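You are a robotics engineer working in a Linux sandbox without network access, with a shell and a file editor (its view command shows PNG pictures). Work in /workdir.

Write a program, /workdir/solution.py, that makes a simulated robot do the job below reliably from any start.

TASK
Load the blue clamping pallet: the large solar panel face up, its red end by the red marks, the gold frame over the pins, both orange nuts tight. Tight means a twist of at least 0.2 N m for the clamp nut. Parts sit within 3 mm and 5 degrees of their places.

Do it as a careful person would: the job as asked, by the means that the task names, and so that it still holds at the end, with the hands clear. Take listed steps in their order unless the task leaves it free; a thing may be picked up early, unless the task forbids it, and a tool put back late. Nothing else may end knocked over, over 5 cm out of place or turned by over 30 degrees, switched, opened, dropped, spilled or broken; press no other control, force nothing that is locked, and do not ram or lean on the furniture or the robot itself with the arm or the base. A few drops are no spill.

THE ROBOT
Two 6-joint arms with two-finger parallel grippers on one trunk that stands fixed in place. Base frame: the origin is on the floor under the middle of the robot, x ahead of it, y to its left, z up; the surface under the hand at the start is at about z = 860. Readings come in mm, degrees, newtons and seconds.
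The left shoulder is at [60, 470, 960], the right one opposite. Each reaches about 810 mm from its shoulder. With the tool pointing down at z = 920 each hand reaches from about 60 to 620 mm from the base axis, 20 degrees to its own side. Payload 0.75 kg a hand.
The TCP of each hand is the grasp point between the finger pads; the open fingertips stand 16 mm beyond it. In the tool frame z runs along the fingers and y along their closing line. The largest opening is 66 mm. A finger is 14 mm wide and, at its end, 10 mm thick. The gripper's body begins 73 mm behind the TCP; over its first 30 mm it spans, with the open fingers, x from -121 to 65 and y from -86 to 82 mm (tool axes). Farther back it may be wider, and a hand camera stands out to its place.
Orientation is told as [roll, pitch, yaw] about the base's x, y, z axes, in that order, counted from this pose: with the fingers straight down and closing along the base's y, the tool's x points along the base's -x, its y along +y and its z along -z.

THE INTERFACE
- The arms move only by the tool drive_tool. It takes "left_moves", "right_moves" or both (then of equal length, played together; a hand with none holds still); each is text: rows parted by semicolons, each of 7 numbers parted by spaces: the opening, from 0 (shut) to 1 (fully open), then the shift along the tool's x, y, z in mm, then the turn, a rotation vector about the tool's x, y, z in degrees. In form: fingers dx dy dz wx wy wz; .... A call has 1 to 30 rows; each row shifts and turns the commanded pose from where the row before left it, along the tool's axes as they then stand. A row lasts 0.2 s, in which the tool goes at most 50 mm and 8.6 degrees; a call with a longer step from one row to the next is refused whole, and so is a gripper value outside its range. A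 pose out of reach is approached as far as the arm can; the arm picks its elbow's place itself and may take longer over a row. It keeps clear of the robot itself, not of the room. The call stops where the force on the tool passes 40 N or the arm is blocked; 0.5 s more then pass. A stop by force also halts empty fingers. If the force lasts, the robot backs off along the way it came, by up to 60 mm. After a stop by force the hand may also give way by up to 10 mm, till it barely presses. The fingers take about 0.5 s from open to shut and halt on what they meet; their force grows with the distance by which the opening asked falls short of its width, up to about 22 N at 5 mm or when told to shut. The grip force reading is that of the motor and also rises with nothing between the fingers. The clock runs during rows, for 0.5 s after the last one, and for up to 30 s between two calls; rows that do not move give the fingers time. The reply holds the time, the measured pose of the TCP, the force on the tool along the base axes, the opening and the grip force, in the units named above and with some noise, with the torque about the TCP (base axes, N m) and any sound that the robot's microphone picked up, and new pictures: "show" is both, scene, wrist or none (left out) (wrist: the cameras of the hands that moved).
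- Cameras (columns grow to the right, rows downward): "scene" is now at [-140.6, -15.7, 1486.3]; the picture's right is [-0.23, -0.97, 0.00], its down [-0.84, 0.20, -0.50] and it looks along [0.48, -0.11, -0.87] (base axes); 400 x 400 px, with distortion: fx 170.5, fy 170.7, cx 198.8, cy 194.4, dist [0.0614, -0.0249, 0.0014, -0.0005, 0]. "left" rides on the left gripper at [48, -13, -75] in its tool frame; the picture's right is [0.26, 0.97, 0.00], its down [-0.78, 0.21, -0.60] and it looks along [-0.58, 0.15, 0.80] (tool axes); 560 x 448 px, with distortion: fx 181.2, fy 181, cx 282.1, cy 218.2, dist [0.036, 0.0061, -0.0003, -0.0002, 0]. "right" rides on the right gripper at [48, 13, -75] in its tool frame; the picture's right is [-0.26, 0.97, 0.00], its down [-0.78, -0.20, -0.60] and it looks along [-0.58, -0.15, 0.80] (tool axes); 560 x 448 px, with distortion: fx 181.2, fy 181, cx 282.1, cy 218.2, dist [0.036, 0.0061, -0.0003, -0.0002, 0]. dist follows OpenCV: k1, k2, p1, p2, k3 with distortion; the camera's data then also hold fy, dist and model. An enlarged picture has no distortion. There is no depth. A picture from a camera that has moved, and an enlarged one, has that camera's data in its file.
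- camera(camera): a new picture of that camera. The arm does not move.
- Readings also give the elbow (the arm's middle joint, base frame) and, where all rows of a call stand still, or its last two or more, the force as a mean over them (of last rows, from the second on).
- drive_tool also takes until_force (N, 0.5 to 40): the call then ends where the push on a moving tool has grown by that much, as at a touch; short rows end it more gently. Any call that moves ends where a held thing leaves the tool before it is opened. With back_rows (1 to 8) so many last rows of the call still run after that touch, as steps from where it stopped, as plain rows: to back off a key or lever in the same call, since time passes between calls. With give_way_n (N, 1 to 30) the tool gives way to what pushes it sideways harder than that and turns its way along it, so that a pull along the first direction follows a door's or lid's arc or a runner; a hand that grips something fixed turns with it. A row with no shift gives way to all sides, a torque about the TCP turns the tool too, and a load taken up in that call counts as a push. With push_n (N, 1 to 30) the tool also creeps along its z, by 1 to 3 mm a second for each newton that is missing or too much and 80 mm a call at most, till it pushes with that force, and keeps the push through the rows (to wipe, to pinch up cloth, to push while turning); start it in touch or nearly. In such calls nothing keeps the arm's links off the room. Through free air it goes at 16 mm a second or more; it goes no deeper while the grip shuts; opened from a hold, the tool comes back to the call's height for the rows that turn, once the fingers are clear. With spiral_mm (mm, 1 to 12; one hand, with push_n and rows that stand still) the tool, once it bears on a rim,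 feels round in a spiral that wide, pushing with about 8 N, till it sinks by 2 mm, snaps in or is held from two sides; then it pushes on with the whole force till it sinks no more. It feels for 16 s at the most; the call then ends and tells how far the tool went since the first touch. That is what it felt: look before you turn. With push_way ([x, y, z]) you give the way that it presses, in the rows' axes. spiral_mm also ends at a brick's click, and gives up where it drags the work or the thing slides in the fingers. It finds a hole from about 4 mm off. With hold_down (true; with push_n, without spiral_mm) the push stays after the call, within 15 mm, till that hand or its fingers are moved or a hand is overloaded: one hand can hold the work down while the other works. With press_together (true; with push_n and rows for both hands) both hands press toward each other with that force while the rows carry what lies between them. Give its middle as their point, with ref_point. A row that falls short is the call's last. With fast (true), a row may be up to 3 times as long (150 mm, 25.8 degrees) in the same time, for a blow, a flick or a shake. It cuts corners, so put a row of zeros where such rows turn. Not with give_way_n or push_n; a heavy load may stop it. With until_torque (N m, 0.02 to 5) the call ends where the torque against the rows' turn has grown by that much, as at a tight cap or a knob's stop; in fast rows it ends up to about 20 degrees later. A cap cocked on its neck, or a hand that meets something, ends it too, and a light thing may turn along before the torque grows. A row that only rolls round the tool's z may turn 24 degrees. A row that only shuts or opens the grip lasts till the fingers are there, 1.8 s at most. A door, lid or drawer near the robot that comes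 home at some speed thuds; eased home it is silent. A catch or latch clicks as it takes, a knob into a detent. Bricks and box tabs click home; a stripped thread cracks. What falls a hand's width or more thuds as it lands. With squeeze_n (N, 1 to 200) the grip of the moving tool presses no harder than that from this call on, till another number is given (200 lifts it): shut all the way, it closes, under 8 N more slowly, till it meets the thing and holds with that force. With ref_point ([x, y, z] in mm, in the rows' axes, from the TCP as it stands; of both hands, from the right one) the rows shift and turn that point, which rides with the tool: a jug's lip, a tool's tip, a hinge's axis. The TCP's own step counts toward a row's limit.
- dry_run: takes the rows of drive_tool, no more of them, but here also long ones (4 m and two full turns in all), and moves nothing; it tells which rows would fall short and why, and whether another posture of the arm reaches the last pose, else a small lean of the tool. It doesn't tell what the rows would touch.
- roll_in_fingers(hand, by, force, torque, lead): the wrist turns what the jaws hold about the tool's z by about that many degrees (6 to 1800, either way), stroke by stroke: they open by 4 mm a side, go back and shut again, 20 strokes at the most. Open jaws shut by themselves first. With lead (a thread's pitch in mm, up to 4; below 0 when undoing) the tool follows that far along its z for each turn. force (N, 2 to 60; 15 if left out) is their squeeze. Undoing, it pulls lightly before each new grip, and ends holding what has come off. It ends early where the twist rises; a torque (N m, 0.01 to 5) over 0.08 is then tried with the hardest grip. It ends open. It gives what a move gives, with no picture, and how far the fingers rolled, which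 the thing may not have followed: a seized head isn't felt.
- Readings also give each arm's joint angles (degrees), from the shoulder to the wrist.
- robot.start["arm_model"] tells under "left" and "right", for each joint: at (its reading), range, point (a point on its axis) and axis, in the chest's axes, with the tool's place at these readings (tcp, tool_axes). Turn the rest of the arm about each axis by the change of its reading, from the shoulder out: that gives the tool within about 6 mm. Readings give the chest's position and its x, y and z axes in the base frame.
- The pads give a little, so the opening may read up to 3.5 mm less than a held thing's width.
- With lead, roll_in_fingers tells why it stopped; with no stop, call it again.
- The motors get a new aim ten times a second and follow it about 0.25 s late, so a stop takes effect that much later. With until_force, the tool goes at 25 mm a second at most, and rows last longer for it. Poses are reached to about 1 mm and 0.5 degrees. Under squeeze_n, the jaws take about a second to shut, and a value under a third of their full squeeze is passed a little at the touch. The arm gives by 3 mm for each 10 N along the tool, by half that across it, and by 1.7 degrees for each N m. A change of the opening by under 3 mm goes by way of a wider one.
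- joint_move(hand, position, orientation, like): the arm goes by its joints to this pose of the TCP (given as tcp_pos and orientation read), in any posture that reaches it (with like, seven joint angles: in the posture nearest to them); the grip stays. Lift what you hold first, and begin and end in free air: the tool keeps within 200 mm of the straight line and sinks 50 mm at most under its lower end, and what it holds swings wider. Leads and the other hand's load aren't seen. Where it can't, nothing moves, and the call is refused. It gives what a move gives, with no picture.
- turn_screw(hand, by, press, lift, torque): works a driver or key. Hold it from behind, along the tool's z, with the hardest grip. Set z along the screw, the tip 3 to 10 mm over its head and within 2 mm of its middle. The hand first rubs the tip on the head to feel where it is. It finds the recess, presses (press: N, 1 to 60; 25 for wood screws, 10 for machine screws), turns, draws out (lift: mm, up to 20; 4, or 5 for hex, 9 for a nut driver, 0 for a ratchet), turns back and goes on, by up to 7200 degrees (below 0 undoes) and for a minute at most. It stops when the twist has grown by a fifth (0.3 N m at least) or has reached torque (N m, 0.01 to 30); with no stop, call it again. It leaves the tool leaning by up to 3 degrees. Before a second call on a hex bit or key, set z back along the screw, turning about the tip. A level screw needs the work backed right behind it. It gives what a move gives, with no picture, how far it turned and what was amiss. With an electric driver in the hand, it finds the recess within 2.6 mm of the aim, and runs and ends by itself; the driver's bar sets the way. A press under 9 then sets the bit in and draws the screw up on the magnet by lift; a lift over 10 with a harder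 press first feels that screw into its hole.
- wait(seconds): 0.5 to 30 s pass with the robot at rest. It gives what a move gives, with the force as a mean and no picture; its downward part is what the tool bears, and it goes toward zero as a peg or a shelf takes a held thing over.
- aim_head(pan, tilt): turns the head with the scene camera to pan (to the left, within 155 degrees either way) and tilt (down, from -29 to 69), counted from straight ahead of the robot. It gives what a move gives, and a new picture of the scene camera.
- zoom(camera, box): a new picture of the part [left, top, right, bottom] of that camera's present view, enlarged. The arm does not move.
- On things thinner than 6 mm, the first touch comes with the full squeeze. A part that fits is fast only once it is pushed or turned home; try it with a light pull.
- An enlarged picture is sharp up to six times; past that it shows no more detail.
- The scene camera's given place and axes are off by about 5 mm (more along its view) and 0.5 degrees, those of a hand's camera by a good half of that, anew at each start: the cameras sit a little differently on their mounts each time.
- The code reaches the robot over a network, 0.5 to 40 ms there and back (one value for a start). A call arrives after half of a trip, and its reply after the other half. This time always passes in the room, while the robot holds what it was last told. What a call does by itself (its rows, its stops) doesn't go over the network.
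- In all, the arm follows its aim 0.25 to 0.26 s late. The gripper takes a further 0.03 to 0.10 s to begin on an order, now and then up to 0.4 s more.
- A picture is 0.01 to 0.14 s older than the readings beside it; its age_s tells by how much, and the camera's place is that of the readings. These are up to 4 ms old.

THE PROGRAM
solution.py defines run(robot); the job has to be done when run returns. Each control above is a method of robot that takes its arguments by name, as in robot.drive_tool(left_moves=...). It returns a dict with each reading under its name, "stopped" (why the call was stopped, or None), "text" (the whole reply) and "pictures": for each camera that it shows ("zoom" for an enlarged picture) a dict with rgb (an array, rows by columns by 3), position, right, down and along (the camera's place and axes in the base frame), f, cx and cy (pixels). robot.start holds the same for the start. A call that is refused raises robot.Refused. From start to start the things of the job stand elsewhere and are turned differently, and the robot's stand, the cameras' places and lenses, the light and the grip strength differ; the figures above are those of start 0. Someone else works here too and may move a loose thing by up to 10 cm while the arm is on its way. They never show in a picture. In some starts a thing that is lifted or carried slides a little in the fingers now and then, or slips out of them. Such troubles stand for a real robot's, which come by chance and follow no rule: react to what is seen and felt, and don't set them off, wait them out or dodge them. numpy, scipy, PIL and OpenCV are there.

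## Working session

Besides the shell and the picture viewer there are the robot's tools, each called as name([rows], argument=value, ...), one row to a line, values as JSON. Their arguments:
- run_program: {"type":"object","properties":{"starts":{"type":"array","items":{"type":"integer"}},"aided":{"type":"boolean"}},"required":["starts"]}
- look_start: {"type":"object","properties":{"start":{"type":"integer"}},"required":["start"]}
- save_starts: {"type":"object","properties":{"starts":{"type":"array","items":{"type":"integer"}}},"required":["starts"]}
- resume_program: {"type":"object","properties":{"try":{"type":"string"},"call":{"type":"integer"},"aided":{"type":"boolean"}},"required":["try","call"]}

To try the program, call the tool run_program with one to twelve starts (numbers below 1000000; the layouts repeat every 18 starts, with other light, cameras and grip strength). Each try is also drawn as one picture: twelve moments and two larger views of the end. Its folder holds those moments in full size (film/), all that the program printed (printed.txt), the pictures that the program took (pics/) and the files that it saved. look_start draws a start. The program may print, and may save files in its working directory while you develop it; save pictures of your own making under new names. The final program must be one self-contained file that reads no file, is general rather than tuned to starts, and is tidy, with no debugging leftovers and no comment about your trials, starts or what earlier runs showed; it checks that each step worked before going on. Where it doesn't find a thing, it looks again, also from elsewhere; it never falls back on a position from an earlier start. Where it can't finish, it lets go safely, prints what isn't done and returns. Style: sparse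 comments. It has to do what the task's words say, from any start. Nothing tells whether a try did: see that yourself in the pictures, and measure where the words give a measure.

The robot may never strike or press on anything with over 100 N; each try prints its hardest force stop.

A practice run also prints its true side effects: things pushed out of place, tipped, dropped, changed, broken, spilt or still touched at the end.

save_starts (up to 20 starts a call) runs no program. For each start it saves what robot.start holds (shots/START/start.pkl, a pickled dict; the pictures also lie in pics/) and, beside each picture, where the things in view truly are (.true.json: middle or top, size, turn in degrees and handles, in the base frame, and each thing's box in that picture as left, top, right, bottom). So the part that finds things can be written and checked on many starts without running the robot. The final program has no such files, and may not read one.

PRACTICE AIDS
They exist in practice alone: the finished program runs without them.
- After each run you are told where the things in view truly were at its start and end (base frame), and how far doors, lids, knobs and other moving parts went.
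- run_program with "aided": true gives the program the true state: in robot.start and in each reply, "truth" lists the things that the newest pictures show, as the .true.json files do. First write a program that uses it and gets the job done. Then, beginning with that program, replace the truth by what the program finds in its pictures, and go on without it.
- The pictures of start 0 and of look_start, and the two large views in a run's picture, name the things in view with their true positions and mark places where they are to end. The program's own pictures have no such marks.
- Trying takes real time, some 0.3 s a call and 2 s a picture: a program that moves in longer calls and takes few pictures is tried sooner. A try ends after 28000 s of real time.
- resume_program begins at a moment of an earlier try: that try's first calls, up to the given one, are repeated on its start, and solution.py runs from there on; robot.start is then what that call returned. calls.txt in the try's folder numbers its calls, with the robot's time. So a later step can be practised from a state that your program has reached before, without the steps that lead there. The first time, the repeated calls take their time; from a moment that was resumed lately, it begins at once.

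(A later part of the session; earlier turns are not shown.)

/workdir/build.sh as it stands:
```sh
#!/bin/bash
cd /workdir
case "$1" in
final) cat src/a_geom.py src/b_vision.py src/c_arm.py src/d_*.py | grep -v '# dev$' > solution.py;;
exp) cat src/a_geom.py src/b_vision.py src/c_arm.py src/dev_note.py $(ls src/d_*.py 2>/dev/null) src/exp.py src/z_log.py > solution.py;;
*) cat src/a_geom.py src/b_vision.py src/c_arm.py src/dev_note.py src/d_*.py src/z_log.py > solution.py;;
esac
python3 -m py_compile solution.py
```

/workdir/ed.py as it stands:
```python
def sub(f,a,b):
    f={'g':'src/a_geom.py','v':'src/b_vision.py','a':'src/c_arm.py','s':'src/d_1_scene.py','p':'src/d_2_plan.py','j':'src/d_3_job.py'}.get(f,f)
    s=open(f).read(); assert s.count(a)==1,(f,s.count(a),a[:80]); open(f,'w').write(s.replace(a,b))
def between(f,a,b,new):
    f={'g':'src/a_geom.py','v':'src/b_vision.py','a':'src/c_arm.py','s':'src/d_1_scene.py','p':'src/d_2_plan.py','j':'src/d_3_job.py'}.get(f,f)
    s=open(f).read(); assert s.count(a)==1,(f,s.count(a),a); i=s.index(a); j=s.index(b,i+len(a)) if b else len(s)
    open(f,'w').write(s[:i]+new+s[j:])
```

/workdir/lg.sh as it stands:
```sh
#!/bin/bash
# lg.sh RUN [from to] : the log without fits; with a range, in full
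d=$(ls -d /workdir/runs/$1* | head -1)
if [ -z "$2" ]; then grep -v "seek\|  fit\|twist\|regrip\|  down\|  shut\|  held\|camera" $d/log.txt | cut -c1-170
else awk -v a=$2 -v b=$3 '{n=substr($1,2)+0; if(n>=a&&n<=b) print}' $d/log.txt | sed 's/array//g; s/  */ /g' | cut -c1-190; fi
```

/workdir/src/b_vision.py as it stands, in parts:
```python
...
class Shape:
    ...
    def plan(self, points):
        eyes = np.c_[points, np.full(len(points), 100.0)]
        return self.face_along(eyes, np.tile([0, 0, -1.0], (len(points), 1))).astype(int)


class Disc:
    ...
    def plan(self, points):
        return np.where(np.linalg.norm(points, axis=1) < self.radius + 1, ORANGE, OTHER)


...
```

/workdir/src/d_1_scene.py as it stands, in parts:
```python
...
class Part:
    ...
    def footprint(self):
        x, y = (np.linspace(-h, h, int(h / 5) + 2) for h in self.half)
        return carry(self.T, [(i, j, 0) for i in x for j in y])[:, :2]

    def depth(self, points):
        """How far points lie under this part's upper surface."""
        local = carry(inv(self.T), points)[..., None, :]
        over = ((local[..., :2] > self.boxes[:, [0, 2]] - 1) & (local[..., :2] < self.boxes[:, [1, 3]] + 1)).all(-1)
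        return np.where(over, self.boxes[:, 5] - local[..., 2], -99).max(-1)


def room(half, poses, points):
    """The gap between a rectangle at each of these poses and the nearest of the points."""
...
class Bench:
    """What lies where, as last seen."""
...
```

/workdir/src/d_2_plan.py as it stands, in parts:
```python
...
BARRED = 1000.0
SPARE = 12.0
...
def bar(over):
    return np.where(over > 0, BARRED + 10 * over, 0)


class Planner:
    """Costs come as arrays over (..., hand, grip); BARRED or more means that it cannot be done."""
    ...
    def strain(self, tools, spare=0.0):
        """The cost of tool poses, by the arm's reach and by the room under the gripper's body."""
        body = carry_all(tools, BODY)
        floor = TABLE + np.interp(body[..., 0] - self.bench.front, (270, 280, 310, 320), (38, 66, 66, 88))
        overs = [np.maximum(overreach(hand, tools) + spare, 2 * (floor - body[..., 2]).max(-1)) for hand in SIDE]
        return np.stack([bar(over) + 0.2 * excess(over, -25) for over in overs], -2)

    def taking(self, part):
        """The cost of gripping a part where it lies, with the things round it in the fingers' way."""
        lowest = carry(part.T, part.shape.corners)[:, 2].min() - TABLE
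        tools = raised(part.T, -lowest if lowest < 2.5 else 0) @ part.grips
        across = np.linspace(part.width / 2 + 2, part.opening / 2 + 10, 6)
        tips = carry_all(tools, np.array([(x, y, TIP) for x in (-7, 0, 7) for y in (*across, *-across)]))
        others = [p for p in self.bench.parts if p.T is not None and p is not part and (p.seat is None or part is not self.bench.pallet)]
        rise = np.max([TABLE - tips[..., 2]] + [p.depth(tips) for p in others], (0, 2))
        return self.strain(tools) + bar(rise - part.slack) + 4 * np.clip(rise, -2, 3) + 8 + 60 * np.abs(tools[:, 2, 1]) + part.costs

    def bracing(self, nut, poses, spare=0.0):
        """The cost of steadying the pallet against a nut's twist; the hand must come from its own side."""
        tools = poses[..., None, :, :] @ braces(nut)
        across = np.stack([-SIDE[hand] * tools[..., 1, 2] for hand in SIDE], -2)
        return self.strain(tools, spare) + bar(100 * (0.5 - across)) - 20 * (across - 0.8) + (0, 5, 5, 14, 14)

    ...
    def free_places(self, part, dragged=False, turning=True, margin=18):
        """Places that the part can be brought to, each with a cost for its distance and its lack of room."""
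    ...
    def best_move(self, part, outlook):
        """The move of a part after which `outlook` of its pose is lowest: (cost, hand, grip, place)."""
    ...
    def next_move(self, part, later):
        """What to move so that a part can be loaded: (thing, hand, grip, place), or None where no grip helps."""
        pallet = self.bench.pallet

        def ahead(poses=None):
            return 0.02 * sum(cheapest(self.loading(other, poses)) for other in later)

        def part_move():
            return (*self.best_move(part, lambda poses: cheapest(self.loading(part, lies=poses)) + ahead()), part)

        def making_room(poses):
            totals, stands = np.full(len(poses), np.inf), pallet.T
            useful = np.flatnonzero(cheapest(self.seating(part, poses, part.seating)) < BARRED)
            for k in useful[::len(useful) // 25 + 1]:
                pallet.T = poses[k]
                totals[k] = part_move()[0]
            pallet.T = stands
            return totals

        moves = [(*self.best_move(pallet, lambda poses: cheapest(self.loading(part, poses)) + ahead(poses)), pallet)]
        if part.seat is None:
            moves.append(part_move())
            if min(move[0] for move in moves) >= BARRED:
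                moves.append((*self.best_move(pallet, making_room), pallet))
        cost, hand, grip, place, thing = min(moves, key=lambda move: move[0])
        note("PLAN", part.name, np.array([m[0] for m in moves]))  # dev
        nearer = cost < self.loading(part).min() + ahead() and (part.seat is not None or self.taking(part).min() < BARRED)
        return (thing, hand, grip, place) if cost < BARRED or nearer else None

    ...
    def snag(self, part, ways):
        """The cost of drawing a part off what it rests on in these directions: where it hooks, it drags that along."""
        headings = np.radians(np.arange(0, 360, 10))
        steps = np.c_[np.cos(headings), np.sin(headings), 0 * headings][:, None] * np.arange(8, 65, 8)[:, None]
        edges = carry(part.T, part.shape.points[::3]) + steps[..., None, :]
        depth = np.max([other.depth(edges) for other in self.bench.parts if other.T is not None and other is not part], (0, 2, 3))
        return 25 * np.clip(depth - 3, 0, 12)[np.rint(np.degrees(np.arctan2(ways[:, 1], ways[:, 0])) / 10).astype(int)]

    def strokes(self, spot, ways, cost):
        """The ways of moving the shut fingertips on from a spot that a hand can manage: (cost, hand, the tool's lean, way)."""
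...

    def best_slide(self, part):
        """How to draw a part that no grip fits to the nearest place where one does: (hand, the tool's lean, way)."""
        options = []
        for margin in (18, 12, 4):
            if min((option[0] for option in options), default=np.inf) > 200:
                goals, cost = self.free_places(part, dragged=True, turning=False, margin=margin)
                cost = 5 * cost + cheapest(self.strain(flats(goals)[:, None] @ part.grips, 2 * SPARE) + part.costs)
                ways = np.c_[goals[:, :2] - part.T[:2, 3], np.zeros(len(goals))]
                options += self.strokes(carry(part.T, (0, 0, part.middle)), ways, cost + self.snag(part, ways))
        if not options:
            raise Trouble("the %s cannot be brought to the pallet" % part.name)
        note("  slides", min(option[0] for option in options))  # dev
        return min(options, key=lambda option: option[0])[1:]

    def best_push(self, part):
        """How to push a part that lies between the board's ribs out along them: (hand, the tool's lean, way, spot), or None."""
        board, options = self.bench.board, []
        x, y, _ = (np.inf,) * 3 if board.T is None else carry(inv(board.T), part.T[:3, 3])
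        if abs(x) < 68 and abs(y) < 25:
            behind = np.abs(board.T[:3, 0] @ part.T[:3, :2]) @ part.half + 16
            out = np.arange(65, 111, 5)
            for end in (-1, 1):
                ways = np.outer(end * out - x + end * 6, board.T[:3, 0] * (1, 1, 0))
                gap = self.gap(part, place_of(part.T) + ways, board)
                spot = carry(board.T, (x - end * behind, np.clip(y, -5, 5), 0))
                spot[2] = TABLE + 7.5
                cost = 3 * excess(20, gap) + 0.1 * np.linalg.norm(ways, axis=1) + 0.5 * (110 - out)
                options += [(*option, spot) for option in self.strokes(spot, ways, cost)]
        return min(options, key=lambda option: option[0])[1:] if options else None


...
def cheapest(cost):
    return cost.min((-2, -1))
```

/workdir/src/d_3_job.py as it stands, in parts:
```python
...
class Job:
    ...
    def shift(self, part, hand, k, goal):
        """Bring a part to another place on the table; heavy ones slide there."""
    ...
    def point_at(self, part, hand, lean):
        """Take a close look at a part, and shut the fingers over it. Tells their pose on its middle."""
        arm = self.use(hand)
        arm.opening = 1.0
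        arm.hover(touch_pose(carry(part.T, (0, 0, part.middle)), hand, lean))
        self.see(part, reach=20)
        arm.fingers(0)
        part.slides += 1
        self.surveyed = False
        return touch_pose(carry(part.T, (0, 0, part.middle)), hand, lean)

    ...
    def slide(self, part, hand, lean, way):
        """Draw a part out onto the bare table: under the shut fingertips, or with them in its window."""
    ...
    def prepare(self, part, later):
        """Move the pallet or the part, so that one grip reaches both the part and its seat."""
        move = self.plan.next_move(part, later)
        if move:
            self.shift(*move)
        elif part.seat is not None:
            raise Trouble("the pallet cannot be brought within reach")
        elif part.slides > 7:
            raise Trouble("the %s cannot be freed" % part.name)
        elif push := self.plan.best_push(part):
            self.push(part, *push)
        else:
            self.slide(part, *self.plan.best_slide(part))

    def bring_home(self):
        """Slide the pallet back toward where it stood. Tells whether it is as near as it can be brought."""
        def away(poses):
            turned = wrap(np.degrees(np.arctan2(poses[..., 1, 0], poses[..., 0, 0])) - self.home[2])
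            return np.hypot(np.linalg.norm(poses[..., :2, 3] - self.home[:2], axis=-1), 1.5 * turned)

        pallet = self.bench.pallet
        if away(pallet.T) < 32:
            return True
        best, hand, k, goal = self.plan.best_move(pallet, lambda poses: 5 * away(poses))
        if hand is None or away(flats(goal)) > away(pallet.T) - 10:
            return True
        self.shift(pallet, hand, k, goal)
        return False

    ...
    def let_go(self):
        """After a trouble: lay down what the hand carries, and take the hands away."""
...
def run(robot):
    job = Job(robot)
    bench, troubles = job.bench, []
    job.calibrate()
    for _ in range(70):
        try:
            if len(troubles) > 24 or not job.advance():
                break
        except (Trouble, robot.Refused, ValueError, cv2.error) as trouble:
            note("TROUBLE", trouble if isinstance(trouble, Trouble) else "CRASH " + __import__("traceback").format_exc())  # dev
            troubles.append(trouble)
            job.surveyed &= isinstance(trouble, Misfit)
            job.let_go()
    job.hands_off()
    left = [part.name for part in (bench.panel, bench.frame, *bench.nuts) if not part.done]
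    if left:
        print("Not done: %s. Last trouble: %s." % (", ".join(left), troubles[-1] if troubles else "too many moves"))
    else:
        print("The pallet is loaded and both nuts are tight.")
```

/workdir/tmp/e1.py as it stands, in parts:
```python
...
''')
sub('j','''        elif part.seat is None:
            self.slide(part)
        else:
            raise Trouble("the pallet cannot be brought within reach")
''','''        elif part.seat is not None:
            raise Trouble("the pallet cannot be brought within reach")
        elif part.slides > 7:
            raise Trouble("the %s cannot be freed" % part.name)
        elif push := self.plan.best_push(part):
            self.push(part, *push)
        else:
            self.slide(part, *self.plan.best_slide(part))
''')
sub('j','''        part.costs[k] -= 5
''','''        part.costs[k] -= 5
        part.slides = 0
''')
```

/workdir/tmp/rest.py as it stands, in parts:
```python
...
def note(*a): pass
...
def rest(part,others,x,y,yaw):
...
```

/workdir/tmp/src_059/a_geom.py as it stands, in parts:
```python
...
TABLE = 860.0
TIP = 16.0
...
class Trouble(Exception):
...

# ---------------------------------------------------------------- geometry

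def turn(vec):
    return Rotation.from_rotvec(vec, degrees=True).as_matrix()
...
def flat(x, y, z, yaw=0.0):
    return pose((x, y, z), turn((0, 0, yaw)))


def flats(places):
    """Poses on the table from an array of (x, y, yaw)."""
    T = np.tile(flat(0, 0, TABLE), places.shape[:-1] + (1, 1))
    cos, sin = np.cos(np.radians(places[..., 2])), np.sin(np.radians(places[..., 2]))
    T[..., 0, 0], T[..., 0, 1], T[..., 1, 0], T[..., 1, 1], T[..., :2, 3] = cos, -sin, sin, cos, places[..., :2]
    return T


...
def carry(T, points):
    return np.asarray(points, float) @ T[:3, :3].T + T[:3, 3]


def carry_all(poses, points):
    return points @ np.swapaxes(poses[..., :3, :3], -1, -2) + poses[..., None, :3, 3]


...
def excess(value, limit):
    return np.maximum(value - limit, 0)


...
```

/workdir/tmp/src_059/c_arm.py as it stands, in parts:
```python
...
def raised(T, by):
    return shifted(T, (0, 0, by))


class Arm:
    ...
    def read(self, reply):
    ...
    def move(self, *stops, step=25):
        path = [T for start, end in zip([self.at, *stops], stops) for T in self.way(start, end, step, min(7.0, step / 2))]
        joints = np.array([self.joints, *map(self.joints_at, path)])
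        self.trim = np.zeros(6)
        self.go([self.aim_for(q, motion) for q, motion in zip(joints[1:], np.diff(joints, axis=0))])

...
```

```bash
cd /workdir && grep -h "front" runs/060_start{109,120}/log.txt | head; ./lg.sh 060_start113 18 76 | grep "down\|fit panel\|board" | cut -c1-100; ./lg.sh 060_start117 300 337 | grep -v "seek\|nut" | cut -c1-100 | tail -9; ./lg.sh 060_start113 376 381 | cut -c1-150;  ./lg.sh 060_start120 380 385 | cut -c1-150; ./lg.sh 060_start120 62 68 | grep -v "seek" | cut -c1-100
```

```text
#10 front 341.0
#10 front 234.0
#18 fit panel 4 580 1.0 [ 345.52 -197.11 9.92 112.73 -14.1 -2.75] [0.05 0.13 0.3 0.33 0.39 0.14]
#19 fit panel 5 613 1.0 [ 345.6 -195.4 10.34 112.74 -14.09 -2.66] [0.05 0.13 0.29 0.32 0.37 0.13]
#20 seek board [(0.61, ([ 406.3 , -196.48, 0. , 106.47]))]
#20 fit board 6 125 0.62 [ 384.53 -203.53 0.94 101.6 -0.66 0.21] [1.34 2.33 1.97 0.88 0.55 0.6 ]
#22 fit panel 7 399 1.0 [ 344.53 -195.88 9.39 112.77 -13.75 -3.35] [0.11 0.08 0.28 0.37 0.27 0.11]
#31 fit panel 8 395 0.99 [ 344.81 -195.9 9.45 112.8 -13.96 -3.19] [0.06 0.04 0.13 0.19 0.13 0.06]
#38 fit panel 9 385 0.99 [ 344.6 -195.24 9.46 112.9 -14. -3.27] [0.06 0.03 0.1 0.17 0.11 0.05]
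#42 down [-1.07 -0.54 -3.51 -0.31 0.44 0.08] [-0.8 -2.3 17.3]
#42 TROUBLE the fingers did not get down beside the panel
#50 fit panel 9 553 0.87 [ 334.19 -197.42 -1.19 115.33 -12.49 -1.85] [1.94 1.12 4.13 1.02 0.8 0.29]
#50 seek board [(0.76, ([ 387., -198., 0., 100.])), (0.53, ([ 211., -416., 0., 155.])), (0.51, ([ 36
#50 fit board 9 327 0.82 [ 384.63 -197.85 0.57 101.93 -0.32 0.28] [0.43 0.78 0.92 0.41 0.26 0.26]
#55 fit panel 12 580 1.0 [ 346.86 -194.51 10.79 114.68 -12.94 -2.46] [0.05 0.14 0.28 0.3 0.37 0.15]
#56 fit panel 13 580 1.0 [ 347.41 -192.71 11.63 114.72 -13. -2.49] [0.05 0.14 0.28 0.29 0.36 0.15]
#57 seek board [(0.67, ([ 415.63, -186.85, 0. , 93.93]))]
#57 fit board 14 132 0.71 [ 393.53 -196.65 0.8 101.33 -0.46 -0.04] [1.37 2.47 1.97 0.88 0.53 0.62]
#59 fit panel 15 399 1.0 [ 346.24 -193.57 9.68 114.82 -12.57 -3.18] [0.09 0.07 0.24 0.35 0.26 0.1 ]
#65 fit panel 16 395 0.99 [ 346.31 -194.22 9.6 114.74 -12.69 -2.99] [0.05 0.04 0.13 0.21 0.15 0.07]
#70 fit panel 17 409 0.99 [ 346.3 -194.02 9.29 114.74 -12.71 -2.89] [0.05 0.03 0.11 0.19 0.12 0.06]
#75 down [-1.58 -0.1 -5.03 -0.1 0.43 -0.23] [-8.4 -8.4 17.3]
#75 TROUBLE the fingers did not get down beside the panel
#315 SEATED panel [-0.37 -0.53 0.74 -0.18 0.5 -0.1 ]
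#315 TAKE frame left 67 [0. 0. 1.5 0. 0. 0. ]
#317 fit frame 79 424 1.0 [476.93 246.98 -0.1 14.97 -0.21 -0.03] [0.05 0.06 0.17 0.5 0.18 0.06]
#325 fit frame 80 345 1.0 [476.34 247.01 -0.04 14.96 -0.14 -0.09] [0.05 0.05 0.12 0.5 0.12 0.06]
#329 fit frame 81 335 0.98 [475.96 247.09 0.4 14.92 -0.11 -0.06] [0.06 0.04 0.11 0.45 0.11 0.05]
#333 down [-0.49 -0.28 0.61 0.04 0.06 -0.06] [-1.6 1. 2. ]
#335 shut 55.5 [-2.9 1.8 0.5] [-0.21 -0.8 1.43 -0.13 -0.08 -0.02]
#336 fit frame 82 284 0.93 [476.71 247.92 0.13 14.91 -0.23 0. ] [0.07 0.04 0.11 0.41 0.1 0.05]
#337 TROUBLE the frame is not held
#376 fit pallet 87 624 0.84 [ 342.43 44.53 -0.09 -113.57 0.33 0.47] [0.06 0.14 0.17 0.14 0.14 0.1 ]
#376 USE left [-0. 0.81 -1.32 2.65 0.22 0.23] [0.32 0.41 0.62 0.17 0.3 0.49] [ 342.81 44.85 -0.07 -113.54 0.27 0.4 ]
#378 seek frame [(0.89, ([406.9 , 190.93, -1.28, 178.44]))]
#378 seek frame [(0.91, ([406.9 , 192.93, 0. , 178.44])), (0.84, ([398.9 , 194.93, 10. , 178.44])), (0.56, ([394.9 , 198.93, 20. , 178.44])), (0.29, (
#378 fit frame 88 419 1.0 [405.76 192.65 3.12 178.88 0.1 -0.26] [0.23 0.16 0.38 0.41 0.2 0.09]
#379 fit frame 89 408 0.97 [403.01 194.01 1.52 178.91 0.06 -0.35] [0.16 0.11 0.27 0.28 0.13 0.06]
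#379 TAKE frame left 67 [0. 0. 1.5 0. 0. 0. ]
#381 seek frame [(-0.05, ([ 436.97, 229.79, 0.84, -177.06]))]
#381 fit frame 90 0 0.0 [401.97 194.79 0.84 178.94 0.09 -0.33] [15. 15. 15. 10. 6. 8.]
#381 TROUBLE the frame is not where it was
#385 fit frame 83 0 0.0 [420.63 178.83 -0.08 148.17 -0.13 -0.22] [15. 15. 15. 10. 6. 8.]
#385 TROUBLE the frame is not where it was
#63 fit pallet 12 445 0.85 [ 414.57 48.29 1.14 -176.6 -0.02 -0.03] [0.2 0.22 0.45 0.3 0.25 0.11]
#64 fit pallet 13 435 0.83 [ 414.16 47.49 0.11 -176.63 0.01 0. ] [0.14 0.15 0.3 0.21 0.17 0.07]
#64 USE right [ 0.01 0.07 -0.05 -1.49 -0.4 1.77] [0.31 0.46 0.85 0.16 0.44 0.43] [ 414.16 47.48 0.06
#66 fit panel 14 452 0.98 [ 374.11 -22.05 0.4 -176.57 -0.24 -0.34] [0.18 0.19 0.47 0.3 0.31 0.13]
#67 fit panel 15 454 0.98 [ 374.7 -20.27 0.9 -176.51 -0.24 -0.41] [0.18 0.2 0.47 0.29 0.31 0.13]
#68 fit board 16 120 0.68 [ 367.13 -122.49 -0.06 -85.04 0.17 -0.21] [0.18 0.76 0.71 0.74 0.6 0.35]
#68 PLAN panel [1136.87 inf inf]
#68 TROUBLE the panel cannot be brought to the pallet
```

```bash
cd /workdir && cat > tmp/e2.py <<'E'
exec(open('ed.py').read())
sub('g','''

# ---------------------------------------------------------------- geometry''','''

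class Stuck(Trouble):
    """Trying again would not help."""


# ---------------------------------------------------------------- geometry''')
between('p','    def taking(self, part):','    def bracing','''    def hindrance(self, part, tools, spare=0.0):
        """How much higher than these poses the open fingers must stay, for the table and the things round a part."""
        across = np.linspace(part.width / 2 + 2, part.opening / 2 + 10 + spare, 6)
        tips = carry_all(tools, np.array([(x, y, TIP) for x in (-7, 0, 7) for y in (*across, *-across)]))
        others = [p for p in self.bench.parts if p.T is not None and p is not part and (p.seat is None or part is not self.bench.pallet)]
        return np.max([TABLE - tips[..., 2]] + [p.depth(tips) for p in others], (0, 2))

    def taking(self, part):
        """The cost of gripping a part where it lies."""
        lowest = carry(part.T, part.shape.corners)[:, 2].min() - TABLE
        tools = raised(part.T, -lowest if lowest < 2.5 else 0) @ part.grips
        rise = self.hindrance(part, tools)
        return self.strain(tools) + bar(rise - part.slack) + 4 * np.clip(rise, -2, 3) + 8 + 60 * np.abs(tools[:, 2, 1]) + part.costs

''')
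between('p','    def best_slide(self, part):','    def best_push','''    def best_slide(self, part):
        """How to draw a part that no grip fits to the nearest place where one does: (cost, hand, the tool's lean, way)."""
        options, level = [(np.inf,)], part.grips[part.grips[:, 2, 2] < -0.999]
        for margin in (18, 12, 4):
            if cheapest_of(options)[0] > 200:
                goals, cost = self.free_places(part, dragged=True, turning=False, margin=margin)
                ways = np.c_[goals[:, :2] - part.T[:2, 3], np.zeros(len(goals))]
                cost = 5 * cost + cheapest(self.strain(flats(goals)[:, None] @ part.grips, 2 * SPARE) + part.costs) + self.snag(part, ways)
                cost += bar(np.array([self.hindrance(part, T @ level, 2).min() for T in flats(goals)]) - part.slack)
                options += self.strokes(carry(part.T, (0, 0, part.middle)), ways, cost)
        note("  slides", cheapest_of(options)[0])  # dev
        return cheapest_of(options)

    def best_room(self, part):
        """A move of the pallet away from a part that is hemmed in: (hand, grip, place), or None."""
        def cramped(poses):
            return 4 * excess(100, room(pallet.half, poses, part.footprint()))

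        pallet = self.bench.pallet
        _, hand, grip, place = self.best_move(pallet, cramped)
        return (hand, grip, place) if hand and cramped(flats(place[None])) < cramped(pallet.T[None]) - 80 else None

''')
sub('p','spot[2] = TABLE + 7.5','spot[2] = max(TABLE + 8, part.T[2, 3] - 1.5)')
sub('p','''        return min(options, key=lambda option: option[0])[1:] if options else None''','''        return cheapest_of(options)[1:] if options else None''')
sub('p','min(moves, key=lambda move: move[0])','cheapest_of(moves)')
sub('p','if min(move[0] for move in moves) >= BARRED:','if cheapest_of(moves)[0] >= BARRED:')
sub('p','''    return cost.min((-2, -1))''','''    return cost.min((-2, -1))


def cheapest_of(options):
    return min(options, key=lambda option: option[0])''')
sub('j','''        part.slides += 1
        self.surveyed = False
''','')
between('j','''        elif part.seat is not None:
            raise Trouble("the pallet cannot be brought within reach")''','    def bring_home','''        elif part.seat is None:
            self.free(part)
        else:
            raise Trouble("the pallet cannot be brought within reach")

    def free(self, part):
        """Bring a part that no grip fits to where one does."""
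        self.surveyed = False
        part.slides += 1
        if part.slides > 9:
            raise Stuck("the %s cannot be freed" % part.name)
        push = self.plan.best_push(part)
        if push:
            self.push(part, *push)
            return
        cost, *slide = self.plan.best_slide(part)
        room_move = self.plan.best_room(part) if cost > 300 else None
        if room_move:
            self.shift(self.bench.pallet, *room_move)
        elif slide:
            self.slide(part, *slide)
        else:
            raise Trouble("the %s cannot be brought to the pallet" % part.name)

''')
sub('j','''            job.let_go()
''','''            job.let_go()
            if isinstance(trouble, Stuck):
                break
''')
E
python3 tmp/e2.py && cat > tmp/rest4.py <<'E'
__name__='x'
exec(open('/workdir/tmp/rest.py').read())
def case(front,pal,board,frame,n0,n1,panel,right):
    b=Bench(None);b.front=front;b.right=right
    for p,v in zip((b.pallet,b.board,b.frame,*b.nuts,b.panel),(pal,board,frame,n0,n1,panel)): p.T=flat(v[0],v[1],TABLE,v[2])
    pl=Planner(b);t0=time.time()
    for k in range(3):
        print(' take',pl.taking(b.panel).min().round(),'slide',pl.best_slide(b.panel),'room',r:=pl.best_room(b.panel),round(time.time()-t0))
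        if not r: break
        b.pallet.T=flats(r[2])
case(341,(427,38,-78),(454,-182,65),(551,50,79),(447,208,0),(573,273,0),(388,-114,64.7),-300)
case(341,(427,38,-78),(452,-185,65),(551,50,79),(447,208,0),(573,273,0),(378,-199,63),-300)
case(234,(414,47,-176.6),(367,-122,-85),(422,184,149),(299,137,0),(309,218,0),(374.7,-20.3,-176.5),-222)
E
python3 tmp/rest4.py | sed 's/array//g; s/  */ /g; s/np.float64//g; s/np.int64//g'
```

```text
 take 1050.0 slide ((382.8541731247558), 'right', 0, ([-2., 19., 0.])) room ('left', (0), ([ 436., 95., -108.])) 1
 take 1050.0 slide ((31.840454924322586), 'right', 0, ([ 8., 39., 0.])) room None 2
 take 1109.0 slide ((204.6056476644065), 'right', 0, ([ 8., 94., 0.])) room None 1
 take 1114.0 slide (inf,) room ('left', (15), ([ 399. , 93. , -206.6])) 1
 take 1052.0 slide ((32.98722446688608), 'right', 0, ([-75.7, 23.3, 0. ])) room None 2
```

```bash
cd /workdir && ./build.sh exp && python3 -c "import solution"
```

```text
(no output)
```

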